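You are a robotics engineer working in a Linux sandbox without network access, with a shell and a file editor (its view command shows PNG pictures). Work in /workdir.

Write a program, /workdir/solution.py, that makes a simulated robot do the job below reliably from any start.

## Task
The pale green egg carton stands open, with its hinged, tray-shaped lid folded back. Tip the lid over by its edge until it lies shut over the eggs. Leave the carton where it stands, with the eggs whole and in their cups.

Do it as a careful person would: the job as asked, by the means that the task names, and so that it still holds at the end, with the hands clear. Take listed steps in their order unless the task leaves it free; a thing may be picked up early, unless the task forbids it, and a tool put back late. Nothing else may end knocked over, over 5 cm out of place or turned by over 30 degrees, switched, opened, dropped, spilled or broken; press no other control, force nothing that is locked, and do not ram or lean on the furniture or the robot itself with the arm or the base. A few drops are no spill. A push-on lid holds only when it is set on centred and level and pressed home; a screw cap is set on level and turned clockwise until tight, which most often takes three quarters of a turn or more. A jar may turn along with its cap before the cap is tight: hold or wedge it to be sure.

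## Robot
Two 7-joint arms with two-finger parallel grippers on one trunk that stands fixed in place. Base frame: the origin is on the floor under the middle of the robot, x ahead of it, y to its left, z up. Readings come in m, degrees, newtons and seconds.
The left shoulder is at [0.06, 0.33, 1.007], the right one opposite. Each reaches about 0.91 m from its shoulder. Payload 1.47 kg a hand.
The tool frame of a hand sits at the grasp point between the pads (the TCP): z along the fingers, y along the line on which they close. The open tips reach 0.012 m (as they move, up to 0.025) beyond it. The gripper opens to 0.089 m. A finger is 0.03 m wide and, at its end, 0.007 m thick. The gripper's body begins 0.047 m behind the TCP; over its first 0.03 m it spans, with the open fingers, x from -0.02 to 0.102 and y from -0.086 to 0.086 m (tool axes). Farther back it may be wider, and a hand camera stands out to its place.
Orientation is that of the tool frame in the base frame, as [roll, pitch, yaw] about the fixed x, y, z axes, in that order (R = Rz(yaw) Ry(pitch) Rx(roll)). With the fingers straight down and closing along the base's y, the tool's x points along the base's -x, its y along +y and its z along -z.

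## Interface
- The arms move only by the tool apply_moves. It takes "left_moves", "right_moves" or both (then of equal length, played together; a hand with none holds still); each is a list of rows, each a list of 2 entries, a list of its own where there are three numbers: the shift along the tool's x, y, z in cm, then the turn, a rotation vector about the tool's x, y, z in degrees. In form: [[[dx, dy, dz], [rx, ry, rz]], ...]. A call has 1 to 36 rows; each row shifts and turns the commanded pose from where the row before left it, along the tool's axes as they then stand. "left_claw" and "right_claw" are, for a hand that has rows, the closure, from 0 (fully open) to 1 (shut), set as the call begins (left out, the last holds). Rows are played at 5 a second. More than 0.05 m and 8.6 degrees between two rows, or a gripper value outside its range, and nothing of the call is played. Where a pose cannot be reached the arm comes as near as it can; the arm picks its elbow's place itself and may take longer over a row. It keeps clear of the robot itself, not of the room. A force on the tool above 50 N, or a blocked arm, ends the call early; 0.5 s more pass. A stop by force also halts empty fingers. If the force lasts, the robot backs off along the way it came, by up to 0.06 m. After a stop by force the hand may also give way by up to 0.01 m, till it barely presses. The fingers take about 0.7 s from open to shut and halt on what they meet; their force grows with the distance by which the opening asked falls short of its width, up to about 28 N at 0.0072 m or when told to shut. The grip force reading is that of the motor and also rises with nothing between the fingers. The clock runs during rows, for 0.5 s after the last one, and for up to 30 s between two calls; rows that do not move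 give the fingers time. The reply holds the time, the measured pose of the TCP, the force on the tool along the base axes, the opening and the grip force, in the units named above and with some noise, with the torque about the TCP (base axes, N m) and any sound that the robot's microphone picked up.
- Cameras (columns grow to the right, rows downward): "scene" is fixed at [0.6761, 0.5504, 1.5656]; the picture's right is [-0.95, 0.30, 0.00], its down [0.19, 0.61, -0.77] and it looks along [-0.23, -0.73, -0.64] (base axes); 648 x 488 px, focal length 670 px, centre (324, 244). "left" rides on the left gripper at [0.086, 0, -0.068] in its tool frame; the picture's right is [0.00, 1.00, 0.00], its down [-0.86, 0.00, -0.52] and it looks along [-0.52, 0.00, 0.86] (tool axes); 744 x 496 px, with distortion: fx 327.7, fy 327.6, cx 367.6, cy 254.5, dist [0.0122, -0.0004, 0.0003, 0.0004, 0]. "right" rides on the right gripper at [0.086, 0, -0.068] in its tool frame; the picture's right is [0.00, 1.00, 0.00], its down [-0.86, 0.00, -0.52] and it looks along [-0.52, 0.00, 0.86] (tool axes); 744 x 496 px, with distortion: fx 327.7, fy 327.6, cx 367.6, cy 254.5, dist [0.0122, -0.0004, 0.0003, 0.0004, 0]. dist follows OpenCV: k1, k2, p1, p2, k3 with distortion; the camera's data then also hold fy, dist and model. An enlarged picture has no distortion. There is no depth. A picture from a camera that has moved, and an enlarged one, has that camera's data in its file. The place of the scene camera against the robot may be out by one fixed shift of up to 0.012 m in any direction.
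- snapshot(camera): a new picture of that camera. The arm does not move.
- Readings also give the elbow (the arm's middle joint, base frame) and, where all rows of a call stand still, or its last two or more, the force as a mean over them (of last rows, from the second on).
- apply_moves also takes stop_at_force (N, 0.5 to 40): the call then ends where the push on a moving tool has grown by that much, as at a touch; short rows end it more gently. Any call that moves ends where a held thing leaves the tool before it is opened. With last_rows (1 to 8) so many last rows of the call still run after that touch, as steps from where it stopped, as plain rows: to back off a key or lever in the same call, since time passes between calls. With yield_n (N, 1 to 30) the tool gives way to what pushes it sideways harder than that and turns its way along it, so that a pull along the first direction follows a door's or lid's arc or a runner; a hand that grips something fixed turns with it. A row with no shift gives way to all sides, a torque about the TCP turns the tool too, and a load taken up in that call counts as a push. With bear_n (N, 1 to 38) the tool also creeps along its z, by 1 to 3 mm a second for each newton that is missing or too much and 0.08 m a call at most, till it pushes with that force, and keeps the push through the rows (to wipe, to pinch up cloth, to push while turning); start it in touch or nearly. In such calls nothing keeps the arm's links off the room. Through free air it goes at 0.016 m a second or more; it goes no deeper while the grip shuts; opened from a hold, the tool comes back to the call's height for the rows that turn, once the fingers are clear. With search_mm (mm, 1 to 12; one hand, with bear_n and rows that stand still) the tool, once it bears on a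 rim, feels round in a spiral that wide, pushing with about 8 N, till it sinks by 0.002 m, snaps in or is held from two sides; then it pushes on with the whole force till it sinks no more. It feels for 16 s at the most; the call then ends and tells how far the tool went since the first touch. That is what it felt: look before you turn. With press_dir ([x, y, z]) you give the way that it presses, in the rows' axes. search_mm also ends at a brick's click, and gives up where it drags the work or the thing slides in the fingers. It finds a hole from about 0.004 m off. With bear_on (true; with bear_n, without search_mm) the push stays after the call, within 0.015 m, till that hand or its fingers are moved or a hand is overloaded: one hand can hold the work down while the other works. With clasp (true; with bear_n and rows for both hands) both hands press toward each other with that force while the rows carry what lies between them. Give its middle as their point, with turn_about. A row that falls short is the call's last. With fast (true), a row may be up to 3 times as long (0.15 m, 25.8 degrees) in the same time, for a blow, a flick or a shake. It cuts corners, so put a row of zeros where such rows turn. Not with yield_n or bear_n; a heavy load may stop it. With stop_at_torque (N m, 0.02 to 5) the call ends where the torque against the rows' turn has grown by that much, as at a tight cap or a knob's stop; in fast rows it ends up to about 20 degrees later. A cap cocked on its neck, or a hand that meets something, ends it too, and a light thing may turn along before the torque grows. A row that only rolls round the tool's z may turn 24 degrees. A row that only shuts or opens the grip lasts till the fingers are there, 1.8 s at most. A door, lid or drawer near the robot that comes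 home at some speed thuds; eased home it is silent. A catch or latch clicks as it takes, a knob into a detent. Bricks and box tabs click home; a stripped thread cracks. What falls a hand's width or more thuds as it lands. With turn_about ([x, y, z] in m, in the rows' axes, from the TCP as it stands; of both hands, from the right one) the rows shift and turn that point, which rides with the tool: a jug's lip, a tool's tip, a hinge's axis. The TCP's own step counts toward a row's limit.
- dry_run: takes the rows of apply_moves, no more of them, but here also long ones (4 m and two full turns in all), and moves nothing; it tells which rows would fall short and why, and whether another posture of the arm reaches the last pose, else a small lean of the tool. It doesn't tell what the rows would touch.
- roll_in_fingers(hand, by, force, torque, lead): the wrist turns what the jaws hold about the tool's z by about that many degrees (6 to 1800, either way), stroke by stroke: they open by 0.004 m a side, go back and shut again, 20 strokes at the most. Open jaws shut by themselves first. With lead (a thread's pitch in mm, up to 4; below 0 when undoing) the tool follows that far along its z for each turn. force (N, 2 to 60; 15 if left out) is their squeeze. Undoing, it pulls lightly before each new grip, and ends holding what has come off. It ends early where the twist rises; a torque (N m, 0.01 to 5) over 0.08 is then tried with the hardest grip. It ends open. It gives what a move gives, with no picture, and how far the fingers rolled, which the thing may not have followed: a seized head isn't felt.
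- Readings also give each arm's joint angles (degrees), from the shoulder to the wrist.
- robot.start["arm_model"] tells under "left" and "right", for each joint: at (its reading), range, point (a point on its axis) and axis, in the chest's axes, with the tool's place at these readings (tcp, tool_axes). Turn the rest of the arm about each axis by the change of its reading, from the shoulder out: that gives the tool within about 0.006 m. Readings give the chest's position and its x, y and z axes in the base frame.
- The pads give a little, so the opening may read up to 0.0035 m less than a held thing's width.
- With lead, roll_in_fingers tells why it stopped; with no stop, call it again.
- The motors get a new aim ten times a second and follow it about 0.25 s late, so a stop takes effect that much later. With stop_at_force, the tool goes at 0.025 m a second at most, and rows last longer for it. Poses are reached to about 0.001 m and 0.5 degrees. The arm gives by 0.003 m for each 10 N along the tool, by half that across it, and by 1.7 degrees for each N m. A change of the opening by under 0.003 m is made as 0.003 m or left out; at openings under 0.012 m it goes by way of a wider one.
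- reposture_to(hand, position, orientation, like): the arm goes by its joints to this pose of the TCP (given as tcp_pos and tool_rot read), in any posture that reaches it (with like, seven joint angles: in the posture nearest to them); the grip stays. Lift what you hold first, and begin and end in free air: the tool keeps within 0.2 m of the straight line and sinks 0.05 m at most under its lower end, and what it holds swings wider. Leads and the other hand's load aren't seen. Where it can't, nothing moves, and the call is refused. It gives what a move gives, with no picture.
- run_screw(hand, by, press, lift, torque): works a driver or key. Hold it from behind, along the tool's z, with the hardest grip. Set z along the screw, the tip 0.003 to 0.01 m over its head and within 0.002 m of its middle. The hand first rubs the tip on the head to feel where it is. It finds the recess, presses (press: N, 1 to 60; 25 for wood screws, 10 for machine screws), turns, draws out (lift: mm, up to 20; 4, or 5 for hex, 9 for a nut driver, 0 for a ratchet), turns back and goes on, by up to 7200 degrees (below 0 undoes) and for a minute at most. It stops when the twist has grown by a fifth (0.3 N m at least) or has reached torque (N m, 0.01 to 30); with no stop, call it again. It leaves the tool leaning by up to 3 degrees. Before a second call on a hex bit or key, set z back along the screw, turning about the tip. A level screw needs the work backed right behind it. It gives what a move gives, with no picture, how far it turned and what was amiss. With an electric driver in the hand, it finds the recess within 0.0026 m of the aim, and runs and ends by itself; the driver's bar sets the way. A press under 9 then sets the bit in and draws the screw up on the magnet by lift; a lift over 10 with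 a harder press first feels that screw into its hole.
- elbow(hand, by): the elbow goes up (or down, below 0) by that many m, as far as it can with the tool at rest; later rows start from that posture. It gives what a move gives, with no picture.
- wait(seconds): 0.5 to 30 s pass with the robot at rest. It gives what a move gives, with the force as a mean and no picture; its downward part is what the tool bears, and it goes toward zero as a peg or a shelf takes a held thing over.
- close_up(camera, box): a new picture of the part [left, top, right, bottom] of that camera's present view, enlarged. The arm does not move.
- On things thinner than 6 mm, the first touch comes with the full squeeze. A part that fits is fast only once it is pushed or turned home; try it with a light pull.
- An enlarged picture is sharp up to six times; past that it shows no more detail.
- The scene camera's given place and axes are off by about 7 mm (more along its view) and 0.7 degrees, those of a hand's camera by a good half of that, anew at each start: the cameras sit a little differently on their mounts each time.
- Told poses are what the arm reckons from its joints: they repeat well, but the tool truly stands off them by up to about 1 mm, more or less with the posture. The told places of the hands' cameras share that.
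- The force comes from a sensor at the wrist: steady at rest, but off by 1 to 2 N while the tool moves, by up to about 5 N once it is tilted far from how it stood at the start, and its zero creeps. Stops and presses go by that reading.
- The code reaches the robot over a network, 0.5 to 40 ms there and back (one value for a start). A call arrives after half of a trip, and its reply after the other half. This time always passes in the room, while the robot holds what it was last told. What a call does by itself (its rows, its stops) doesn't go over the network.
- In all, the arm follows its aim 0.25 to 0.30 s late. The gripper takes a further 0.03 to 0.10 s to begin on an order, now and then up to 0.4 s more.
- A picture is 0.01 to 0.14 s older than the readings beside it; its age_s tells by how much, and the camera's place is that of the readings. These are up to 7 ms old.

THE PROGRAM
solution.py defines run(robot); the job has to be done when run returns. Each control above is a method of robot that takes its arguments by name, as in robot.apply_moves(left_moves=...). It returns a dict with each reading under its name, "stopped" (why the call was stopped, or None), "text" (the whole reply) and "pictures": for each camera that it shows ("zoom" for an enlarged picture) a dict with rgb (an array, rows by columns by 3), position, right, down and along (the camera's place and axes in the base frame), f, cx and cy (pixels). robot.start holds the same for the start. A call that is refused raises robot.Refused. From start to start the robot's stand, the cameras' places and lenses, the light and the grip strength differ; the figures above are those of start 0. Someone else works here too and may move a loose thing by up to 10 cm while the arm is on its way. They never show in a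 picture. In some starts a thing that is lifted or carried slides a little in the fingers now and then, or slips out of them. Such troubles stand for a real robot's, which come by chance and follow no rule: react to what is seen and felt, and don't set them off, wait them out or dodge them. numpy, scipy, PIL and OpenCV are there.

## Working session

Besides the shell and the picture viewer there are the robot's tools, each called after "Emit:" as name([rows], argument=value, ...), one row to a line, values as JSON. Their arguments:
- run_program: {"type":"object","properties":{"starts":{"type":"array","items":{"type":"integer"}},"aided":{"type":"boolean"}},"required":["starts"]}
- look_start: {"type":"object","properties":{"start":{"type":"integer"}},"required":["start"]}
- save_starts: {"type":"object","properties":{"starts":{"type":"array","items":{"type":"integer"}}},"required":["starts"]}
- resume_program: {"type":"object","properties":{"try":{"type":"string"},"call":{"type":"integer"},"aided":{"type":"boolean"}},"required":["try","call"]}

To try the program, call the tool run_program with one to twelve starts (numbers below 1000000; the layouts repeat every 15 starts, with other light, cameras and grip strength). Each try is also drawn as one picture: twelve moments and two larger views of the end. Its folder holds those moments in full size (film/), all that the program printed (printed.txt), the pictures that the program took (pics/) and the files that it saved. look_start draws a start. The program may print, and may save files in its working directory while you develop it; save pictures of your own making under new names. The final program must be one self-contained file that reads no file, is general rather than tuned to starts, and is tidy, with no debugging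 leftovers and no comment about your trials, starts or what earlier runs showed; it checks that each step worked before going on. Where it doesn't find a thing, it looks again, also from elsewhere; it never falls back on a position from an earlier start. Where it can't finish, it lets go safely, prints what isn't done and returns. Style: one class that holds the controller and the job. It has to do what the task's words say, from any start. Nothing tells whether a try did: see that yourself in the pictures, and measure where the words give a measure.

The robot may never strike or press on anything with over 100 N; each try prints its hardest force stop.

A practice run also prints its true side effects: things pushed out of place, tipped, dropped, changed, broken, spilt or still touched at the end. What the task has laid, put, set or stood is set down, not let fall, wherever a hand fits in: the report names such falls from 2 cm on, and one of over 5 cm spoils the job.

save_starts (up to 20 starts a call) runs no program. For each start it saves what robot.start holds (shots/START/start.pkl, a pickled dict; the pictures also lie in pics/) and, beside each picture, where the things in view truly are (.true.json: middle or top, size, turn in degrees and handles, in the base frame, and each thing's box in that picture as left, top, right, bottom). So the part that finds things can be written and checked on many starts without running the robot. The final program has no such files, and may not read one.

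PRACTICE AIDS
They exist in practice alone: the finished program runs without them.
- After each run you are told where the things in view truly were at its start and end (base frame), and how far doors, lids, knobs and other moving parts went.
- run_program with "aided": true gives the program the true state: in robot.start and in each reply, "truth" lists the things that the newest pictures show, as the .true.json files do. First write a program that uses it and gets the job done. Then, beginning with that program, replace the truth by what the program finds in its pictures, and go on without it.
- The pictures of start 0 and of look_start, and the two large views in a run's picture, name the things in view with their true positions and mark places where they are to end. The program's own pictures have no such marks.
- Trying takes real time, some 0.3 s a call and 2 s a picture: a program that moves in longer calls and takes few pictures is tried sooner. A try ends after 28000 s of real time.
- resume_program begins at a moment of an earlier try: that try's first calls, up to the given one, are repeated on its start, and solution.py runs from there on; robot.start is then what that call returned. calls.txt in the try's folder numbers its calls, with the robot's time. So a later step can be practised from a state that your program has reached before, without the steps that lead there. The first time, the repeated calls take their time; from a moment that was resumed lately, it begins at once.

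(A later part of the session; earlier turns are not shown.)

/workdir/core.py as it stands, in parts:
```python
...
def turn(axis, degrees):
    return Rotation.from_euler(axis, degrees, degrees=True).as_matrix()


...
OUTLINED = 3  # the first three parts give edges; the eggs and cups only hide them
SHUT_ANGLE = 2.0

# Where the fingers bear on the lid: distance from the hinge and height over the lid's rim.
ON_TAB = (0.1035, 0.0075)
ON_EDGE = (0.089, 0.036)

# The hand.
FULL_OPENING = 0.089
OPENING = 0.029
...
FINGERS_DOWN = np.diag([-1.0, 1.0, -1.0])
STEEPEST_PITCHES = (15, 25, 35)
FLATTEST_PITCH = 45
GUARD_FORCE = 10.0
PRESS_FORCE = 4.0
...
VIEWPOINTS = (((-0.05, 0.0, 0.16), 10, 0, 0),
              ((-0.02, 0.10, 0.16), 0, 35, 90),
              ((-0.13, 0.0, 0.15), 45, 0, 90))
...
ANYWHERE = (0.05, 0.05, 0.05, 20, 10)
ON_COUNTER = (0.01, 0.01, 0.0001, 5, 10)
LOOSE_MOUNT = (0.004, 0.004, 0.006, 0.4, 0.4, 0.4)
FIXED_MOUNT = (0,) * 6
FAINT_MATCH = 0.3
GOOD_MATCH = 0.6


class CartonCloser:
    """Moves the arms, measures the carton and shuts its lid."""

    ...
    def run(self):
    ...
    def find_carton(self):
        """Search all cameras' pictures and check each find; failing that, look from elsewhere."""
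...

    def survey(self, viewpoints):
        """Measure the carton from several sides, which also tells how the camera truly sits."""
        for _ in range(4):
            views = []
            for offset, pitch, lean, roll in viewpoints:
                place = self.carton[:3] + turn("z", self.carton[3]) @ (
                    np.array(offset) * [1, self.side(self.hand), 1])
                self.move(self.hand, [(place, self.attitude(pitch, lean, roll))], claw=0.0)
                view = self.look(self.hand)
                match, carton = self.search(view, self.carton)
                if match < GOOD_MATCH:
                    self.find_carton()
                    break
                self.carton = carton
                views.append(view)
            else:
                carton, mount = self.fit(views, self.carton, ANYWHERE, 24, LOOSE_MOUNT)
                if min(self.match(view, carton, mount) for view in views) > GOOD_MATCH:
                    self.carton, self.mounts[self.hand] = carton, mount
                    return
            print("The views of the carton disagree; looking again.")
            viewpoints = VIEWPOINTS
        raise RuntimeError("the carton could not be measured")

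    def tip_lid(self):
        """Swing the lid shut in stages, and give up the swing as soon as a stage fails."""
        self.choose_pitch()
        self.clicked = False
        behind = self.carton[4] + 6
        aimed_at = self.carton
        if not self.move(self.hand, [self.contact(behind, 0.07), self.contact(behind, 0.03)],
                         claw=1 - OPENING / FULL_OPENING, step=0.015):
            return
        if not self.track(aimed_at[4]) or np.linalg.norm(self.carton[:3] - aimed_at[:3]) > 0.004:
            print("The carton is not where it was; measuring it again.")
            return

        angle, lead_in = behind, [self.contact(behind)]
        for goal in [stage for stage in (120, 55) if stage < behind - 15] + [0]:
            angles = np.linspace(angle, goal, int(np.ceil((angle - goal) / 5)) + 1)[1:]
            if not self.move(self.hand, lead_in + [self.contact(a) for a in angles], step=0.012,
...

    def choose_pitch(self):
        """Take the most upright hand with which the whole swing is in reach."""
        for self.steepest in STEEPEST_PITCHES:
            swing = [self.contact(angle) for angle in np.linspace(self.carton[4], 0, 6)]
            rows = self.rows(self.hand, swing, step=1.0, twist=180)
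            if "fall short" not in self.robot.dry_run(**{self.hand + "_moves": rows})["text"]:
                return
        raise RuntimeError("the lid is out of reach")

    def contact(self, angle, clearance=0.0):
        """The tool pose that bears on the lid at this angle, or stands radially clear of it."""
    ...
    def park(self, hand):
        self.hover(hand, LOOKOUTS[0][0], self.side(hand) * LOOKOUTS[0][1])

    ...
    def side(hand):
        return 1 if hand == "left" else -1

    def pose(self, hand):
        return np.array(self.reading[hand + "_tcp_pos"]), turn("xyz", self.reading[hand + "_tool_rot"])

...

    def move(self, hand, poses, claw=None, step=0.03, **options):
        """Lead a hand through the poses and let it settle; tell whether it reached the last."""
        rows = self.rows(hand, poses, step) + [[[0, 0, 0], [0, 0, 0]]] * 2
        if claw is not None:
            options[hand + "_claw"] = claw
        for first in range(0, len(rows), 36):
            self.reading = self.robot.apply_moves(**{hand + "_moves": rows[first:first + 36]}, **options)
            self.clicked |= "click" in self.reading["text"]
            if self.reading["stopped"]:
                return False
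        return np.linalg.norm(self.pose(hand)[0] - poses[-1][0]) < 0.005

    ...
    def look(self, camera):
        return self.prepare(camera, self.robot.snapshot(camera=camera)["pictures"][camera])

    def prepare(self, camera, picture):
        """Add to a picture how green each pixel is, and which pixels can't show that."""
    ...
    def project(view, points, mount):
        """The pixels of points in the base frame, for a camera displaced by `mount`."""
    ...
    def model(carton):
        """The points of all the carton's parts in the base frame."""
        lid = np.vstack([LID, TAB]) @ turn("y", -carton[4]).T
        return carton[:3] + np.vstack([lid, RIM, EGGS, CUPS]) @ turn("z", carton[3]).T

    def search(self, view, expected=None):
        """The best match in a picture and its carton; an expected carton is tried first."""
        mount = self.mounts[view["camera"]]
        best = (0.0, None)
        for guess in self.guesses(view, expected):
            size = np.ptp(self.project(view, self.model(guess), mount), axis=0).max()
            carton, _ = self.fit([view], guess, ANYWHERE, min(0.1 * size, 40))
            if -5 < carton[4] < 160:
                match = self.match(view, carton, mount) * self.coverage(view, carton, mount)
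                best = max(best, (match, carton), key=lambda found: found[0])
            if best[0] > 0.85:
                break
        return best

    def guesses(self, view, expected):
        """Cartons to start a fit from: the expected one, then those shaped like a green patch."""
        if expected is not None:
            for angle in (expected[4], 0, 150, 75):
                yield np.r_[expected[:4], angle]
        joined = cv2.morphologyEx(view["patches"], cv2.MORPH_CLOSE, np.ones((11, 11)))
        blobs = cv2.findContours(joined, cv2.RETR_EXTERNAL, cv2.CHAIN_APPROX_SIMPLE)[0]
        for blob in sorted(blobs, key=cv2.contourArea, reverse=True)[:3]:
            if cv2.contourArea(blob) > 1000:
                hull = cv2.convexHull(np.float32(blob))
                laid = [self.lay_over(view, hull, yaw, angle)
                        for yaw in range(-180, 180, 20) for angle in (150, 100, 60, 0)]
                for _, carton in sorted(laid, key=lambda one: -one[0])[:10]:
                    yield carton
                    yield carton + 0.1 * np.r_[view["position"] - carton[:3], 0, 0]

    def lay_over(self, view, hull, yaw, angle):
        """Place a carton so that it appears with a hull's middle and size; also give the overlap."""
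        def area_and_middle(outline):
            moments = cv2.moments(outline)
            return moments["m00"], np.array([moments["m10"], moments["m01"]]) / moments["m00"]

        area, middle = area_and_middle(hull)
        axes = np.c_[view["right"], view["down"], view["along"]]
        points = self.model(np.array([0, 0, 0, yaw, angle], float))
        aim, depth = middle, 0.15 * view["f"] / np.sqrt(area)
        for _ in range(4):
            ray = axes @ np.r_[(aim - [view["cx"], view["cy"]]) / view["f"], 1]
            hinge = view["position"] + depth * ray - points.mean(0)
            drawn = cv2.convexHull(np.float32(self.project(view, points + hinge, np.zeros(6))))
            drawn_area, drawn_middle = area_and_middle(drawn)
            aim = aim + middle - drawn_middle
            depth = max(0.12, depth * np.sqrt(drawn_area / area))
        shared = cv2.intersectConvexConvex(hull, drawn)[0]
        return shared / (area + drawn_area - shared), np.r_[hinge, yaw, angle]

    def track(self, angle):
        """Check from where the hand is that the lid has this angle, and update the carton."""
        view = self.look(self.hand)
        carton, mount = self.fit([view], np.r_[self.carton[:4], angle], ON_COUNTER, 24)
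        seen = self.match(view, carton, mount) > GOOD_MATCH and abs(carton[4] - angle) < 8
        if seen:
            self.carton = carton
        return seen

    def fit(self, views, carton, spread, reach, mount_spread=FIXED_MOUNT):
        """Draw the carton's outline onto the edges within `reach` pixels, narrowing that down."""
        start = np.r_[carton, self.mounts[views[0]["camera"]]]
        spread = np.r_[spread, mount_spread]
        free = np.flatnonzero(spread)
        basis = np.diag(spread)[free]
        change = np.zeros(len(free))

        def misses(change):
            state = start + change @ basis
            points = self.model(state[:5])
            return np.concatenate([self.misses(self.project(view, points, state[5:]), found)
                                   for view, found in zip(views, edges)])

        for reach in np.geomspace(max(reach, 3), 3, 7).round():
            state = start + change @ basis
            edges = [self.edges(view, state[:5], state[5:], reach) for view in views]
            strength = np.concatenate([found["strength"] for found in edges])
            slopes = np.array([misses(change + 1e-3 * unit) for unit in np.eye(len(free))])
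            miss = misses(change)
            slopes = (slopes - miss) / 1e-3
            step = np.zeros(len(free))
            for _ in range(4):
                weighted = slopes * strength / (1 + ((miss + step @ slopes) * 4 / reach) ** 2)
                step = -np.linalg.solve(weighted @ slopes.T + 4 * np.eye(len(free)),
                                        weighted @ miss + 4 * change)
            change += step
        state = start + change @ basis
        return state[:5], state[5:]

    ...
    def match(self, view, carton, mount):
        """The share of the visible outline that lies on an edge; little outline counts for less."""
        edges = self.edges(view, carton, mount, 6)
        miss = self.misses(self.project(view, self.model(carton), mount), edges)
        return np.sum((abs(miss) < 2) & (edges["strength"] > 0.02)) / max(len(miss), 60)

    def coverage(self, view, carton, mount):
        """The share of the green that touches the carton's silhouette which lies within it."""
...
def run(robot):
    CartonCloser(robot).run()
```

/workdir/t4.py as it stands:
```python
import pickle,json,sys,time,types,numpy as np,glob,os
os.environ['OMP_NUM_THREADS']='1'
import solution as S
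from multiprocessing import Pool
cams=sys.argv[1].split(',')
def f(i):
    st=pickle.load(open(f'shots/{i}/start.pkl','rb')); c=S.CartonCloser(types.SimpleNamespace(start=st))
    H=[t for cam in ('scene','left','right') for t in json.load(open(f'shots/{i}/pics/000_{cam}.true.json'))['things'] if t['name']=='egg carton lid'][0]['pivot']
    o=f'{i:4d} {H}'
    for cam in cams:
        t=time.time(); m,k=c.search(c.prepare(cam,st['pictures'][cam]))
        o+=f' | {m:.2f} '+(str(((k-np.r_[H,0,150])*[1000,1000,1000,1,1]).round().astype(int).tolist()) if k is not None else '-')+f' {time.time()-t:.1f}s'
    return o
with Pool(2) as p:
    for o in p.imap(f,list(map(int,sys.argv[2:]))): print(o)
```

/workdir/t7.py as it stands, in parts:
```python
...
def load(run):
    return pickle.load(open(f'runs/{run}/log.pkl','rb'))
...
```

View /workdir/view/s.jpg

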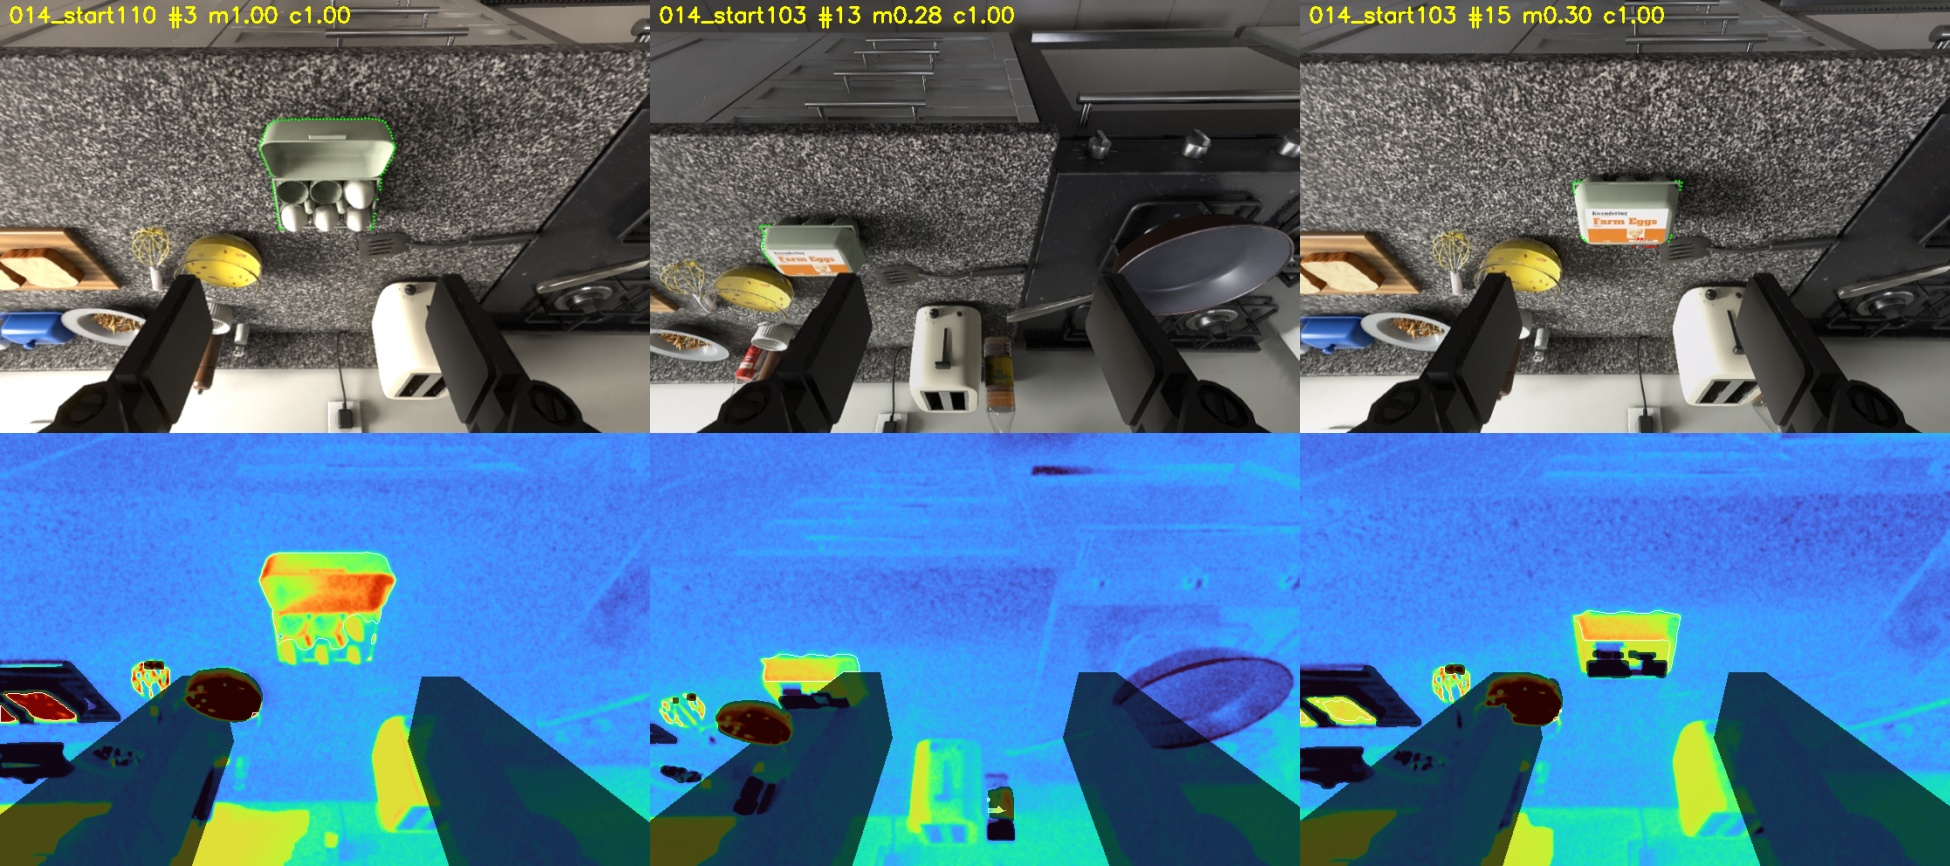

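```bash
cd /workdir && cat > t10.py <<'EOF'
import os; os.environ['OMP_NUM_THREADS']='1'
import pickle,sys,types,numpy as np,cv2,glob,importlib
from multiprocessing import Pool
S=importlib.import_module(sys.argv[1])
np.set_printoptions(precision=1,suppress=True,linewidth=220)
def f(run):
    L=pickle.load(open(f'{run}/log.pkl','rb')); out=[]
    for i,e in enumerate(L):
        if e['camera']!='scene' and e['reading'][e['camera']+'_grip_width']<0.05: continue
        c=S.CartonCloser(types.SimpleNamespace(start=e['reading'])); v=c.prepare(e['camera'],e['pic']); T=np.r_[e['true']['pivot'],0,e['true']['now']]
        good=(0,-1); bad=(0,None); z=np.zeros(6)
        for n,g in enumerate(c.guesses(v,None)):
            size=np.ptp(c.project(v,c.model(g),z),axis=0).max()
            k,_=c.fit([v],g,S.ANYWHERE,min(.1*size,40))
            if not -5<k[4]<160: continue
            m=c.match(v,k,z)*c.coverage(v,k,z); d=k-T; d[3]=(d[3]+180)%360-180
            if T[4]<5 and abs(d[3])>150: continue
            if np.linalg.norm(d[:3])<0.035 and abs(d[3])<8 and abs(d[4])<8:
                if m>good[0]+.03: good=(m,n)
            elif m>bad[0]: bad=(m,(d*[1e3,1e3,1e3,1,1]).round().tolist())
        out.append((run[5:],i,e['camera'],round(T[4]),good,bad))
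    return out
with Pool(2) as p:
    R=sum(p.map(f,[r for g in sys.argv[2:] for r in sorted(glob.glob('runs/'+g))]),[])
for r in R:
    if r[4][0]<0.75 or r[5][0]>0.65: print(r[:4],f'good {r[4][0]:.2f} at {r[4][1]} bad {r[5][0]:.2f}',r[5][1])
print(len(R))
EOF
python3 t10.py core '01[34]_*'
```

```text
('013_start0', 3, 'left', 150) good 1.00 at 14 bad 0.65 [-43.0, -0.0, -19.0, -1.0, -46.0]
('013_start0', 10, 'left', 0) good 1.00 at 2 bad 0.70 [38.0, 4.0, -64.0, -1.0, 94.0]
('013_start0', 11, 'left', 0) good 0.89 at 2 bad 0.68 [145.0, 33.0, -78.0, -90.0, 159.0]
('013_start102', 1, 'left', 150) good 0.91 at 9 bad 0.80 [24.0, -27.0, -25.0, 2.0, 1.0]
('013_start102', 10, 'left', 0) good 1.00 at 2 bad 0.68 [40.0, 3.0, -66.0, 0.0, 95.0]
('014_start103', 1, 'left', 150) good 0.89 at 3 bad 0.83 [27.0, -30.0, -28.0, 2.0, 1.0]
('014_start103', 10, 'left', 0) good 0.98 at 2 bad 0.70 [33.0, 2.0, -63.0, -0.0, 93.0]
('014_start103', 12, 'scene', 0) good 1.00 at 0 bad 0.71 [49.0, -246.0, -281.0, 90.0, 155.0]
('014_start103', 13, 'left', 0) good 0.00 at -1 bad 0.29 [308.0, -190.0, -214.0, 19.0, 147.0]
('014_start103', 14, 'right', 0) good 0.00 at -1 bad 0.23 [351.0, 258.0, -260.0, -78.0, 153.0]
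('014_start103', 15, 'left', 0) good 0.32 at 15 bad 0.48 [181.0, 3.0, -133.0, -90.0, 156.0]
('014_start103', 16, 'right', 0) good 1.00 at 0 bad 0.68 [71.0, 23.0, -97.0, -0.0, 110.0]
('014_start11', 1, 'left', 150) good 0.84 at 5 bad 0.82 [19.0, -27.0, -27.0, 1.0, 0.0]
('014_start11', 10, 'left', 0) good 1.00 at 2 bad 0.66 [38.0, 2.0, -61.0, 0.0, 94.0]
('014_start110', 1, 'left', 150) good 0.84 at 5 bad 0.82 [19.0, -25.0, -23.0, 2.0, 0.0]
('014_start110', 3, 'left', 150) good 0.00 at -1 bad 0.61 [-46.0, -2.0, -22.0, -0.0, -47.0]
('014_start110', 10, 'left', 0) good 1.00 at 2 bad 0.65 [39.0, 4.0, -62.0, 1.0, 95.0]
('014_start114', 1, 'left', 150) good 0.83 at 5 bad 0.75 [27.0, -22.0, -26.0, 2.0, 1.0]
('014_start114', 10, 'left', 0) good 1.00 at 0 bad 0.70 [42.0, 1.0, -67.0, 0.0, 96.0]
('014_start117', 1, 'left', 150) good 0.94 at 3 bad 0.78 [11.0, -30.0, -18.0, 1.0, -0.0]
('014_start118', 1, 'left', 150) good 0.83 at 1 bad 0.84 [15.0, -33.0, -15.0, 2.0, 1.0]
('014_start14', 1, 'left', 150) good 0.82 at 1 bad 0.80 [22.0, -31.0, -23.0, 2.0, 1.0]
('014_start14', 16, 'left', 0) good 0.95 at 4 bad 0.67 [38.0, 6.0, -56.0, 0.0, 94.0]
('014_start14', 17, 'left', 0) good 0.99 at 2 bad 0.65 [26.0, 0.0, -69.0, 0.0, 83.0]
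('014_start8', 1, 'left', 150) good 0.92 at 3 bad 0.84 [19.0, -27.0, -18.0, 1.0, 0.0]
102
```

```bash
cd /workdir && python3 - <<'EOF'
s=open('core.py').read()
def rep(a,b):
    global s
    assert s.count(a)==1,(s.count(a),a); s=s.replace(a,b)
def between(a,b,new):
    global s
    i=s.index(a); j=s.index(b,i); s=s[:i]+new+s[j:]

between("    def survey(self","    def choose_pitch(self",'''    def survey(self, viewpoints):
        """Measure the carton from several sides, which also tells how the camera truly sits."""
        for aside in (0.0, 0.02, -0.02, 0.04):
            views = []
            for offset, pitch, lean, roll in viewpoints:
                offset = np.add(offset, [aside, aside, 0]) * [1, self.side(self.hand), 1]
                place = self.carton[:3] + turn("z", self.carton[3]) @ offset
                self.move(self.hand, [(place, self.attitude(pitch, lean, roll))], claw=0.0)
                view = self.look(self.hand)
                match, carton = self.search(view, self.carton)
                if match > GOOD_MATCH:
                    self.carton = carton
                    views.append(view)
            if len(views) >= 2:
                carton, mount = self.fit(views, self.carton, ANYWHERE, 24, LOOSE_MOUNT)
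                if min(self.match(view, carton, mount) for view in views) > GOOD_MATCH:
                    self.carton, self.mounts[self.hand] = carton, mount
                    return
            print("The views of the carton don't agree; looking again.")
            viewpoints = VIEWPOINTS
            if not views:
                self.find_carton()
        raise RuntimeError("the carton could not be measured")

    def tip_lid(self):
        """Swing the lid shut in stages, and give up the swing as soon as a stage fails."""
        self.choose_pitch()
        self.clicked = False
        angle = self.carton[4] + 6
        ready = self.move(self.hand, [self.contact(angle, 0.07), self.contact(angle, 0.03)],
                          claw=1 - OPENING / FULL_OPENING, step=0.015)
        if not ready or not self.sees_lid_at(self.carton[4], leeway=0, slack=0.004):
            print("The finger doesn't stand right behind the lid; measuring again.")
            return

        path = [self.contact(angle)]
        for goal in [stage for stage in CHECKED_ANGLES if stage < angle - 15] + [0]:
            steps = int(np.ceil((angle - goal) / 5))
            path += [self.contact(each) for each in np.linspace(angle, goal, steps + 1)[1:]]
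            if not self.move(self.hand, path, step=0.012, stop_at_force=GUARD_FORCE):
                print("The swing met resistance or fell short; measuring again.")
                self.tab_depth = max(self.tab_depth - 0.0015, -0.003)
                return
            if goal > 0 and not self.sees_lid_at(goal, leeway=10, slack=0.008):
                print("The lid did not follow the finger; measuring again.")
                self.tab_depth = min(self.tab_depth + 0.0015, 0.003)
                return
            angle, path = goal, []

        if not self.clicked:
            place, attitude = self.contact(0)
            self.move(self.hand, [(place - [0, 0, 0.006], attitude)], step=0.001,
                      stop_at_force=PRESS_FORCE)

''')
between("    def track(self","    def fit(self",'''    def sees_lid_at(self, angle, leeway, slack):
        """Tell from where the hand is whether the lid has this angle and the carton its place."""
        view = self.look(self.hand)
        expected = np.r_[self.carton[:4], angle]
        carton, mount = self.fit([view], expected, (0.01, 0.01, 0, 5, leeway), 24)
        return (self.match(view, carton, mount) > FAIR_MATCH
                and np.all(abs(carton - expected) < [slack, slack, slack, 5, 8]))

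''')
rep("ON_COUNTER = (0.01, 0.01, 0.0001, 5, 10)\n","")
rep("FIXED_MOUNT = (0,) * 6\nFAINT_MATCH = 0.3\nGOOD_MATCH = 0.6\n",
    "FIXED_MOUNT = (0,) * 6\n\n# Shares of the outline that have to lie on edges: worth a closer look, still in place, found.\nFAINT_MATCH = 0.3\nFAIR_MATCH = 0.55\nGOOD_MATCH = 0.75\n")
rep("ON_EDGE = (0.089, 0.036)\n","ON_EDGE = (0.089, 0.036)\nCHECKED_ANGLES = (120, 55)\n")
rep("""            if -5 < carton[4] < 160:
""","""            if self.plausible(carton):
""")
rep("""    def guesses(self""",'''    def plausible(self, carton):
        """The lid is within its range; a shut carton, alike both ways, has not turned round."""
        last_yaw = 0 if self.carton is None else self.carton[3]
        turned_round = np.cos(np.radians(carton[3] - last_yaw)) < 0
        return -5 < carton[4] < 160 and not (turned_round and carton[4] < 15)

    def guesses(self''')
between("        if expected is not None:\n","    def lay_over(",'''        if expected is not None:
            for angle in (expected[4], *GUESSED_ANGLES):
                yield np.r_[expected[:4], angle]
        joined = cv2.morphologyEx(view["patches"], cv2.MORPH_CLOSE, np.ones((11, 11)))
        blobs = cv2.findContours(joined, cv2.RETR_EXTERNAL, cv2.CHAIN_APPROX_SIMPLE)[0]
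        large = [blob for blob in blobs if cv2.contourArea(blob) > 1000]
        for blob in sorted(large, key=cv2.contourArea, reverse=True)[:3]:
            hull = cv2.convexHull(np.float32(blob))
            for angle in GUESSED_ANGLES:
                laid = [self.lay_over(view, hull, yaw, angle) for yaw in range(-180, 180, 20)]
                for _, carton in sorted(laid, key=lambda one: -one[0])[:6]:
                    # A patch seldom covers the whole carton, which is then nearer than it seems.
                    for nearer in (0.0, 0.1):
                        yield carton + nearer * np.r_[view["position"] - carton[:3], 0, 0]

''')
rep("SHUT_ANGLE = 2.0\n","SHUT_ANGLE = 2.0\nGUESSED_ANGLES = (150, 0, 60, 100)\n")
rep("STEEPEST_PITCHES = (15, 25, 35)","STEEPEST_PITCHES = (15, 25, 35, 45)")
open('core.py','w').write(s)

h=open('harness.txt').read()
i=h.index("    def track("); j=h.index("    def move(")
h=h[:i]+'''    def sees_lid_at(self, angle, **kw):
        ok = super().sees_lid_at(angle, **kw); k = self.last_fit
        print(f" [{angle:.0f} {ok} m{self.last_match:.2f} d{np.linalg.norm(k[:2]-self.carton[:2])*1e3:.1f} lid {k[4]:.1f}/{self.true and self.true.get('now')}]", end=""); return ok
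    def match(self, view, carton, mount):
        self.last_fit = carton; self.last_match = super().match(view, carton, mount); return self.last_match
'''+h[j:]
open('harness.txt','w').write(h)
EOF
python3 t10.py core '01[34]_*' | awk '$6<0.8 || $10>0.72'; cp core.py solution.py; python3 t4.py scene $(seq 0 14) $(seq 100 119) | awk '$6<0.85'
```

```text
('013_start102', 1, 'left', 150) good 0.91 at 5 bad 0.80 [24.0, -27.0, -25.0, 2.0, 1.0]
('014_start103', 1, 'left', 150) good 0.89 at 3 bad 0.83 [27.0, -30.0, -28.0, 2.0, 1.0]
('014_start103', 13, 'left', 0) good 0.00 at -1 bad 0.29 [308.0, -190.0, -214.0, 19.0, 147.0]
('014_start103', 14, 'right', 0) good 0.00 at -1 bad 0.26 [295.0, 197.0, -225.0, -1.0, 141.0]
('014_start103', 15, 'left', 0) good 0.32 at 15 bad 0.48 [181.0, 3.0, -133.0, -90.0, 156.0]
('014_start11', 1, 'left', 150) good 0.84 at 5 bad 0.82 [19.0, -27.0, -27.0, 1.0, 0.0]
('014_start110', 1, 'left', 150) good 0.84 at 5 bad 0.82 [19.0, -25.0, -23.0, 2.0, 0.0]
('014_start114', 1, 'left', 150) good 0.83 at 5 bad 0.75 [27.0, -22.0, -26.0, 2.0, 1.0]
('014_start117', 1, 'left', 150) good 0.94 at 3 bad 0.78 [11.0, -30.0, -18.0, 1.0, -0.0]
('014_start118', 1, 'left', 150) good 0.83 at 1 bad 0.84 [15.0, -33.0, -15.0, 2.0, 1.0]
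('014_start14', 1, 'left', 150) good 0.82 at 1 bad 0.80 [22.0, -31.0, -23.0, 2.0, 1.0]
('014_start8', 1, 'left', 150) good 0.92 at 3 bad 0.84 [19.0, -27.0, -18.0, 1.0, 0.0]
102
   3 [0.617, 0.05, 0.945] | 0.82 [5, -11, 21, 0, -2] 0.8s
 118 [0.567, 0.0, 0.945] | 0.55 [-4, 92, 42, -64, -70] 0.7s
```

```bash
cd /workdir && cat > scen.txt <<'EOF'


class Scenario(Logged):
    def __init__(self, robot, name, arg):
        super().__init__(robot); self.name, self.arg, self.once = name, arg, True
        print("SCENARIO", name, arg)
        global STEEPEST_PITCHES, CHECKED_ANGLES
        if name == "pitch": STEEPEST_PITCHES = (arg,)
        if name == "abort" and arg != 55: CHECKED_ANGLES = (120, arg)
        if name == "miss": self.tab_depth = arg
    def confirm(self, k):
        if self.name == "right": k = k.copy(); k[1] = min(k[1], -0.031)
        return super().confirm(k)
    def tip_lid(self):
        if self.name == "belief" and self.once: self.carton = self.carton + self.arg; self.once = False
        super().tip_lid()
        if self.name == "miss": self.tab_depth = 0.0
    def sees_lid_at(self, angle, **kw):
        ok = super().sees_lid_at(angle, **kw)
        if self.name == "abort" and angle == self.arg and self.once:
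            global CHECKED_ANGLES
            CHECKED_ANGLES = (120, 55); self.once = False; return False
        return ok
    def move(self, hand, poses, **kw):
        ok = super().move(hand, poses, **kw)
        if self.name == "deaf": self.clicked = False
        return ok
    def find_carton(self):
        if self.name == "drag" and self.once:
            self.once = False; cup, dx, dy = self.arg
            self.park("left"); self.park("right"); self.look("left"); self.look("scene")
            p = np.array(self.true["pivot"]) + [0.028, cup, 0.0125]; R = turn("y", -8) @ FINGERS_DOWN; p[0] -= 0.003
            self.move("left", [(p + [0, 0, 0.12], R)], claw=1.0)
            self.move("left", [(p, R)], step=0.01, stop_at_force=6)
            q = p + [dx, dy, 0]
            self.move("left", [(q, R)], step=0.005, stop_at_force=12)
            q = self.pose("left")[0] - np.array([dx, dy, 0]) / np.hypot(dx, dy) * 0.004
            self.move("left", [(q, R), (q + [0, 0, 0.15], R)], step=0.01)
            self.look("left"); print("dragged to", self.true["pivot"], self.true["axis"], self.true["now"])
        super().find_carton()
def run(robot):
    key = min(PLAN, key=lambda k: np.linalg.norm(np.subtract(k, robot.start["left_tcp_pos"])))
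    Scenario(robot, *PLAN[key]).run()
EOF
cat > mk.py <<'EOF'
import sys,pickle
plan=eval(sys.argv[1])
P={tuple(float(x) for x in pickle.load(open(f'shots/{n}/start.pkl','rb'))['left_tcp_pos']):v for n,v in plan.items()}
open('solution.py','w').write(open('core.py').read()+open('harness.txt').read()+open('scen.txt').read()+f'PLAN = {P!r}\n')
EOF
python3 mk.py "{101:('right',0),105:('pitch',25),108:('pitch',35),111:('pitch',45),104:('miss',-0.007),106:('abort',55),107:('abort',85),109:('belief',[0,0.06,0,0,0]),112:('deaf',0)}" && python3 -c "import solution"
```

```text
(no output)
```

Emit:
run_program(starts=[101,105,108,111,104,106,107,109,112], aided=true)

```text
start 101: the program ran to its end; ended at 48 s after 28 calls; force stops 0; side effects: none; picture: runs/015_start101/film.png
truly, at the start (base frame, m): egg carton lid middle [0.509, 0.0, 0.951], turned to 150.0 degrees (shut 0.0, open 150.0); egg middle [0.595, 0.05, 0.944], turned -120.0 degrees; egg middle [0.645, 0.05, 0.944], turned -170.0 degrees; egg carton middle [0.62, 0.0, 0.927], turned 90.0 degrees; egg middle [0.645, 0.0, 0.944], turned 140.0 degrees; egg middle [0.645, -0.051, 0.944], turned 90.0 degrees
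truly, at the end (base frame, m): egg carton lid middle [0.621, 0.0, 0.969], turned to -0.0 degrees (shut 0.0, open 150.0)
truly, parts that move: egg carton lid turns from 0 (shut) to 150 (open) degrees: 150 at the start, -0 to 150 on the way, -0 at the end; top drawer slides from 0 (shut) to 630 (open) mm: 0 at the start, 0 to 0 on the way, 0 at the end; toaster browning dial turns from 0 (shut) to 250 (open) degrees: 100 at the start, 100 to 100 on the way, 100 at the end; toaster cancel button slides from 0 (shut) to 2 (open) mm: -0 at the start, -0 to -0 on the way, -0 at the end; toaster lever slides from 0 (shut) to 76 (open) mm: -0 at the start, -0 to -0 on the way, -0 at the end
SCENARIO right 0
s0.95 l1.00 r1.00 r1.00 r0.99 r0.99 r0.99 survey [1.1, -1.0, -0.6] yaw -0.2 lid 149.8 (true 150.0) mount [-0.3  2.  -1.   0.5  0.1  0.3]
 [150 True m1.00 d0.4 lid 149.8/150.0] [120 True m0.99 d1.3 lid 117.2/116.9] [55 True m0.86 d0.4 lid 54.8/55.3]r1.00 r0.95 survey [-0.1, -1.0, -0.7] yaw 0.2 lid -0.4 (true -0.0) mount [-1.4  1.1  0.   0.5  0.1  0. ]
Done: the lid lies shut (measured -0.4 degrees).
clicked True pitch 15 t 47.8

start 105: the program ran to its end; ended at 49 s after 28 calls; force stops 0; side effects: none; picture: runs/015_start105/film.png
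truly, at the start (base frame, m): egg carton lid middle [0.559, 0.05, 0.951], turned to 150.0 degrees (shut 0.0, open 150.0); egg middle [0.645, 0.1, 0.944], turned -120.0 degrees; egg middle [0.695, -0.001, 0.944], turned 90.0 degrees; egg carton middle [0.67, 0.05, 0.927], turned 90.0 degrees; egg middle [0.695, 0.1, 0.944], turned -170.0 degrees; egg middle [0.695, 0.05, 0.944], turned 140.0 degrees
truly, at the end (base frame, m): egg carton lid middle [0.67, 0.05, 0.969], turned to -0.0 degrees (shut 0.0, open 150.0)
truly, parts that move: egg carton lid turns from 0 (shut) to 150 (open) degrees: 150 at the start, -0 to 150 on the way, -0 at the end; top drawer slides from 0 (shut) to 630 (open) mm: 0 at the start, 0 to 0 on the way, 0 at the end; toaster browning dial turns from 0 (shut) to 250 (open) degrees: 100 at the start, 100 to 100 on the way, 100 at the end; toaster cancel button slides from 0 (shut) to 2 (open) mm: -0 at the start, -0 to -0 on the way, -0 at the end; toaster lever slides from 0 (shut) to 76 (open) mm: -0 at the start, -0 to -0 on the way, -0 at the end; second drawer slides from 0 (shut) to 630 (open) mm: 0 at the start, 0 to 0 on the way, 0 at the end
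SCENARIO pitch 25
s1.00 l0.72 r0.93 l0.98 l1.00 l1.00 l1.00 survey [-0.0, -1.1, 0.5] yaw -0.4 lid 150.1 (true 150.0) mount [ 2.7 -1.4 -2.4  0.1  0.3  0.3]
 [150 True m0.85 d0.4 lid 150.1/150.0] [120 True m0.99 d0.4 lid 121.2/121.2] [55 True m0.98 d1.1 lid 55.9/55.7]l1.00 l0.86 survey [0.0, -1.2, 0.0] yaw -0.2 lid 0.7 (true -0.0) mount [ 2.8 -1.5 -1.8  0.1  0.3  0.3]
Done: the lid lies shut (measured 0.7 degrees).
clicked True pitch 25 t 48.8

start 108: the program ran to its end; ended at 49 s after 28 calls; force stops 0; side effects: none; picture: runs/015_start108/film.png
truly, at the start (base frame, m): egg carton lid middle [0.559, 0.05, 0.951], turned to 150.0 degrees (shut 0.0, open 150.0); egg middle [0.645, 0.1, 0.944], turned -120.0 degrees; egg middle [0.695, -0.001, 0.944], turned 90.0 degrees; egg carton middle [0.67, 0.05, 0.927], turned 90.0 degrees; egg middle [0.695, 0.05, 0.944], turned 140.0 degrees; egg middle [0.695, 0.1, 0.944], turned -170.0 degrees
truly, at the end (base frame, m): egg carton lid middle [0.67, 0.05, 0.969], turned to -0.0 degrees (shut 0.0, open 150.0)
truly, parts that move: egg carton lid turns from 0 (shut) to 150 (open) degrees: 150 at the start, -0 to 150 on the way, -0 at the end; top drawer slides from 0 (shut) to 630 (open) mm: 0 at the start, 0 to 0 on the way, 0 at the end; toaster browning dial turns from 0 (shut) to 250 (open) degrees: 100 at the start, 100 to 100 on the way, 100 at the end; toaster cancel button slides from 0 (shut) to 2 (open) mm: -0 at the start, -0 to -0 on the way, -0 at the end; toaster lever slides from 0 (shut) to 76 (open) mm: -0 at the start, -0 to -0 on the way, -0 at the end; second drawer slides from 0 (shut) to 630 (open) mm: 0 at the start, 0 to 0 on the way, 0 at the end
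SCENARIO pitch 35
s1.00 l0.78 r0.95 l1.00 l1.00 l1.00 l0.96 survey [-0.3, 0.5, 0.1] yaw 0.0 lid 150.0 (true 150.0) mount [ 0.5  2.2 -5.  -0.2 -0.1 -0. ]
 [150 True m0.87 d0.4 lid 150.0/150.0] [120 True m0.86 d1.9 lid 120.0/121.5] [55 True m0.99 d0.2 lid 56.3/56.5]l1.00 l0.87 survey [0.0, 0.4, -0.4] yaw 0.2 lid 0.4 (true -0.0) mount [ 0.2  2.4 -4.2 -0.1 -0.2 -0.1]
Done: the lid lies shut (measured 0.4 degrees).
clicked True pitch 35 t 48.5

start 111: the program ran to its end; ended at 57 s after 34 calls; force stops 0; side effects: none; picture: runs/015_start111/film.png
truly, at the start (base frame, m): egg carton lid middle [0.559, 0.05, 0.951], turned to 150.0 degrees (shut 0.0, open 150.0); egg middle [0.695, -0.001, 0.944], turned 90.0 degrees; egg middle [0.645, 0.1, 0.944], turned -120.0 degrees; egg carton middle [0.67, 0.05, 0.927], turned 90.0 degrees; egg middle [0.695, 0.05, 0.944], turned 140.0 degrees
truly, at the end (base frame, m): egg carton lid middle [0.673, 0.05, 0.969], turned to -0.0 degrees (shut 0.0, open 150.0)
truly, parts that move: egg carton lid turns from 0 (shut) to 150 (open) degrees: 150 at the start, -0 to 150 on the way, -0 at the end; top drawer slides from 0 (shut) to 630 (open) mm: 0 at the start, 0 to 0 on the way, 0 at the end; toaster browning dial turns from 0 (shut) to 250 (open) degrees: 100 at the start, 100 to 100 on the way, 100 at the end; toaster cancel button slides from 0 (shut) to 2 (open) mm: -0 at the start, -0 to -0 on the way, -0 at the end; toaster lever slides from 0 (shut) to 76 (open) mm: -0 at the start, -0 to -0 on the way, -0 at the end; range oven dial turns from 0 (shut) to 260 (open) degrees: 0 at the start, 0 to 0 on the way, 0 at the end; second drawer slides from 0 (shut) to 630 (open) mm: 0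 at the start, 0 to 0 on the way, 0 at the end
SCENARIO pitch 45
s0.99 l0.92 r1.00 l1.00 l1.00 l1.00 l1.00 The views of the carton don't agree; looking again.
l1.00 l1.00 l1.00 survey [-0.4, -2.1, -2.3] yaw -0.4 lid 149.5 (true 150.0) mount [-2.1  2.3 -4.3  0.4 -0.1 -0.2]
 [149 True m0.78 d1.6 lid 149.5/150.0] [120 True m0.59 d3.9 lid 120.4/119.6] [55 True m1.00 d4.1 lid 56.6/55.6]l1.00 l0.86 survey [-2.0, -2.0, -2.5] yaw -0.0 lid 0.3 (true -0.0) mount [-1.1  1.4 -4.1  0.2 -0.   0. ]
Done: the lid lies shut (measured 0.3 degrees).
clicked True pitch 45 t 57.4

start 104: the program ran to its end; ended at 63 s after 38 calls; force stops 0; side effects: none; picture: runs/015_start104/film.png
truly, at the start (base frame, m): egg carton lid middle [0.509, 0.0, 0.951], turned to 150.0 degrees (shut 0.0, open 150.0); egg middle [0.595, 0.05, 0.944], turned -120.0 degrees; egg middle [0.645, -0.051, 0.944], turned 90.0 degrees; egg carton middle [0.62, 0.0, 0.927], turned 90.0 degrees; egg middle [0.645, 0.0, 0.944], turned 140.0 degrees; egg middle [0.645, 0.05, 0.944], turned -170.0 degrees
truly, at the end (base frame, m): egg carton lid middle [0.621, 0.0, 0.969], turned to -0.0 degrees (shut 0.0, open 150.0)
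truly, parts that move: egg carton lid turns from 0 (shut) to 150 (open) degrees: 150 at the start, -0 to 150 on the way, -0 at the end; top drawer slides from 0 (shut) to 630 (open) mm: 0 at the start, 0 to 0 on the way, 0 at the end; toaster browning dial turns from 0 (shut) to 250 (open) degrees: 100 at the start, 100 to 100 on the way, 100 at the end; toaster cancel button slides from 0 (shut) to 2 (open) mm: -0 at the start, -0 to -0 on the way, -0 at the end; toaster lever slides from 0 (shut) to 76 (open) mm: -0 at the start, -0 to -0 on the way, -0 at the end; second drawer slides from 0 (shut) to 630 (open) mm: 0 at the start, 0 to 0 on the way, 0 at the end
SCENARIO miss -0.007
s0.99 l0.88 r1.00 l1.00 l0.98 l0.99 l0.99 survey [-0.5, -1.0, -0.7] yaw -0.2 lid 149.8 (true 150.0) mount [ 3.3  2.8 -3.4 -0.4  0.2  0.1]
 [150 True m0.95 d0.2 lid 149.8/150.0] [120 False m0.99 d0.4 lid 149.9/150.0]The lid did not follow the finger; measuring again.
l1.00 l0.93 survey [-0.1, -1.1, -1.0] yaw -0.4 lid 149.7 (true 150.0) mount [ 3.3  2.8 -3.3 -0.4  0.1  0.2]
 [150 True m0.87 d0.3 lid 149.7/150.0] [120 True m0.97 d0.5 lid 120.5/121.2] [55 True m0.95 d0.7 lid 55.6/55.8]l0.98 l0.86 survey [0.0, -1.1, -0.6] yaw -0.1 lid 0.6 (true -0.0) mount [ 3.3  2.8 -3.8 -0.4  0.1  0.2]
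Done: the lid lies shut (measured 0.6 degrees).
clicked True pitch 15 t 63.1

start 106: the program ran to its end; ended at 61 s after 36 calls; force stops 0; side effects: none; picture: runs/015_start106/film.png
truly, at the start (base frame, m): egg carton lid middle [0.509, 0.05, 0.951], turned to 150.0 degrees (shut 0.0, open 150.0); egg middle [0.595, 0.1, 0.944], turned -120.0 degrees; egg middle [0.645, 0.1, 0.944], turned -170.0 degrees; egg carton middle [0.62, 0.05, 0.927], turned 90.0 degrees; egg middle [0.645, 0.05, 0.944], turned 140.0 degrees; egg middle [0.645, -0.001, 0.944], turned 90.0 degrees
truly, at the end (base frame, m): egg carton lid middle [0.621, 0.05, 0.969], turned to -0.0 degrees (shut 0.0, open 150.0)
truly, parts that move: egg carton lid turns from 0 (shut) to 150 (open) degrees: 150 at the start, -0 to 150 on the way, -0 at the end; top drawer slides from 0 (shut) to 630 (open) mm: 0 at the start, 0 to 0 on the way, 0 at the end; toaster browning dial turns from 0 (shut) to 250 (open) degrees: 100 at the start, 100 to 100 on the way, 100 at the end; toaster cancel button slides from 0 (shut) to 2 (open) mm: -0 at the start, -0 to -0 on the way, -0 at the end; toaster lever slides from 0 (shut) to 76 (open) mm: -0 at the start, -0 to -0 on the way, -0 at the end; second drawer slides from 0 (shut) to 630 (open) mm: 0 at the start, 0 to 0 on the way, 0 at the end
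SCENARIO abort 55
s1.00 l1.00 r0.99 l1.00 l1.00 l1.00 l1.00 survey [-0.5, -1.3, -0.4] yaw -0.3 lid 149.8 (true 150.0) mount [-1.1  4.4 -3.4  0.2  0.  -0. ]
 [150 True m1.00 d0.6 lid 149.8/150.0] [120 True m0.97 d0.4 lid 120.6/121.0] [55 True m0.96 d0.4 lid 55.7/55.8]The lid did not follow the finger; measuring again.
l0.99 l0.99 survey [-0.7, -1.2, -0.4] yaw -0.4 lid 55.7 (true 55.8) mount [-1.4  4.6 -3.   0.2  0.1  0. ]
 [56 True m0.97 d0.8 lid 55.7/55.8]l1.00 l0.84 survey [0.3, -0.6, -0.5] yaw -0.2 lid 0.2 (true -0.0) mount [-1.8  4.9 -2.2  0.2  0.1 -0. ]
Done: the lid lies shut (measured 0.2 degrees).
clicked True pitch 15 t 60.8

start 107: the program ran to its end; ended at 61 s after 38 calls; force stops 0; side effects: none; picture: runs/015_start107/film.png
truly, at the start (base frame, m): egg carton lid middle [0.509, 0.0, 0.951], turned to 150.0 degrees (shut 0.0, open 150.0); egg middle [0.595, 0.05, 0.944], turned -120.0 degrees; egg middle [0.645, 0.05, 0.944], turned -170.0 degrees; egg carton middle [0.62, 0.0, 0.927], turned 90.0 degrees; egg middle [0.645, 0.0, 0.944], turned 140.0 degrees; egg middle [0.645, -0.051, 0.944], turned 90.0 degrees
truly, at the end (base frame, m): egg carton lid middle [0.62, 0.0, 0.969], turned to -0.0 degrees (shut 0.0, open 150.0)
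truly, parts that move: egg carton lid turns from 0 (shut) to 150 (open) degrees: 150 at the start, -0 to 150 on the way, -0 at the end; top drawer slides from 0 (shut) to 630 (open) mm: 0 at the start, 0 to 0 on the way, 0 at the end; toaster browning dial turns from 0 (shut) to 250 (open) degrees: 100 at the start, 100 to 100 on the way, 100 at the end; toaster cancel button slides from 0 (shut) to 2 (open) mm: -0 at the start, -0 to -0 on the way, -0 at the end; toaster lever slides from 0 (shut) to 76 (open) mm: -0 at the start, -0 to -0 on the way, -0 at the end; second drawer slides from 0 (shut) to 630 (open) mm: 0 at the start, 0 to 0 on the way, 0 at the end
SCENARIO abort 85
s1.00 l0.93 r1.00 l1.00 l0.98 l1.00 l0.99 survey [-0.8, -0.7, 0.5] yaw -0.1 lid 150.1 (true 150.0) mount [ 0.  -3.1 -1.1  0.2 -0.2 -0.1]
 [150 True m0.99 d0.7 lid 150.1/150.0] [120 True m0.99 d0.7 lid 120.2/120.9] [85 True m0.72 d0.6 lid 85.4/86.6]The lid did not follow the finger; measuring again.
l0.96 l0.92 survey [0.1, -1.5, -0.3] yaw -0.2 lid 87.0 (true 86.6) mount [ 1.1 -3.9 -0.8  0.2 -0.4 -0.2]
 [87 True m0.64 d0.7 lid 87.0/86.6] [55 True m0.85 d0.7 lid 55.7/55.8]l1.00 l0.86 survey [-0.1, -1.2, -0.3] yaw 0.1 lid 0.5 (true -0.0) mount [ 0.8 -3.7 -0.1  0.2 -0.4 -0.3]
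Done: the lid lies shut (measured 0.5 degrees).
clicked True pitch 15 t 61.1

start 109: the program ran to its end; ended at 60 s after 36 calls; force stops 0; side effects: none; picture: runs/015_start109/film.png
truly, at the start (base frame, m): egg carton lid middle [0.509, 0.05, 0.951], turned to 150.0 degrees (shut 0.0, open 150.0); egg middle [0.595, 0.101, 0.944], turned -120.0 degrees; egg middle [0.645, -0.001, 0.944], turned 90.0 degrees; egg carton middle [0.62, 0.05, 0.927], turned 90.0 degrees; egg middle [0.645, 0.05, 0.944], turned 140.0 degrees; egg middle [0.645, 0.101, 0.944], turned -170.0 degrees
truly, at the end (base frame, m): egg carton lid middle [0.621, 0.05, 0.969], turned to -0.0 degrees (shut 0.0, open 150.0)
truly, parts that move: egg carton lid turns from 0 (shut) to 150 (open) degrees: 150 at the start, -0 to 150 on the way, -0 at the end; top drawer slides from 0 (shut) to 630 (open) mm: 0 at the start, 0 to 0 on the way, 0 at the end; toaster browning dial turns from 0 (shut) to 250 (open) degrees: 100 at the start, 100 to 100 on the way, 100 at the end; toaster cancel button slides from 0 (shut) to 2 (open) mm: -0 at the start, -0 to -0 on the way, -0 at the end; toaster lever slides from 0 (shut) to 76 (open) mm: -0 at the start, -0 to -0 on the way, -0 at the end; second drawer slides from 0 (shut) to 630 (open) mm: 0 at the start, 0 to 0 on the way, 0 at the end
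SCENARIO belief [0, 0.06, 0, 0, 0]
s0.95 l0.99 r1.00 l1.00 l0.99 l1.00 l1.00 survey [-0.5, -0.8, -0.2] yaw -0.2 lid 150.2 (true 150.0) mount [0.3 1.9 0.8 0.2 0.3 0.1]
 [150 False m0.57 d12.9 lid 150.2/150.0]The finger doesn't stand right behind the lid; measuring again.
l1.00 l1.00 survey [-0.3, -0.7, 0.4] yaw -0.2 lid 150.0 (true 150.0) mount [-0.7  2.7  0.6  0.2  0.4  0.1]
 [150 True m0.98 d1.0 lid 150.0/150.0] [120 True m0.98 d0.5 lid 120.3/120.7] [55 True m0.91 d0.7 lid 56.4/56.6]l1.00 l0.86 survey [0.7, -0.6, 0.3] yaw 0.2 lid 0.7 (true -0.0) mount [-0.7  2.7  0.2  0.3  0.4  0. ]
Done: the lid lies shut (measured 0.7 degrees).
clicked True pitch 15 t 60.0

start 112: the program ran to its end; ended at 51 s after 29 calls; force stops 0; side effects: none; picture: runs/015_start112/film.png
truly, at the start (base frame, m): egg carton lid middle [0.509, 0.05, 0.951], turned to 150.0 degrees (shut 0.0, open 150.0); egg middle [0.595, 0.101, 0.944], turned -120.0 degrees; egg middle [0.645, -0.001, 0.944], turned 90.0 degrees; egg middle [0.645, 0.101, 0.944], turned -170.0 degrees; egg carton middle [0.62, 0.05, 0.927], turned 90.0 degrees; egg middle [0.645, 0.05, 0.944], turned 140.0 degrees
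truly, at the end (base frame, m): egg carton lid middle [0.62, 0.05, 0.969], turned to -0.0 degrees (shut 0.0, open 150.0)
truly, parts that move: egg carton lid turns from 0 (shut) to 150 (open) degrees: 150 at the start, -0 to 150 on the way, -0 at the end; top drawer slides from 0 (shut) to 630 (open) mm: 0 at the start, 0 to 0 on the way, 0 at the end; toaster browning dial turns from 0 (shut) to 250 (open) degrees: 100 at the start, 100 to 100 on the way, 100 at the end; toaster cancel button slides from 0 (shut) to 2 (open) mm: -0 at the start, -0 to -0 on the way, -0 at the end; toaster lever slides from 0 (shut) to 76 (open) mm: -0 at the start, -0 to -0 on the way, -0 at the end
SCENARIO deaf 0
s0.96 l0.92 r1.00 l1.00 l1.00 l1.00 l1.00 survey [-0.7, -0.8, -0.2] yaw -0.4 lid 149.9 (true 150.0) mount [ 1.  -0.6  2.4  0.1  0.2  0.3]
 [150 True m0.87 d1.0 lid 149.9/150.0] [120 True m1.00 d0.2 lid 121.0/120.9] [55 True m0.91 d0.6 lid 56.0/56.0] move short left stopped in row 8 (left hand): the force on the tool changed by as much as was asked; the commanded pose now lies on the row's line, as far along as the tool got [ 0.6 -0.1  4.2]
l0.99 l0.85 survey [-1.0, -0.3, -1.1] yaw -0.2 lid 0.3 (true -0.0) mount [ 1.3 -0.9  3.5  0.   0.2  0.3]
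Done: the lid lies shut (measured 0.3 degrees).
clicked False pitch 15 t 50.6
```

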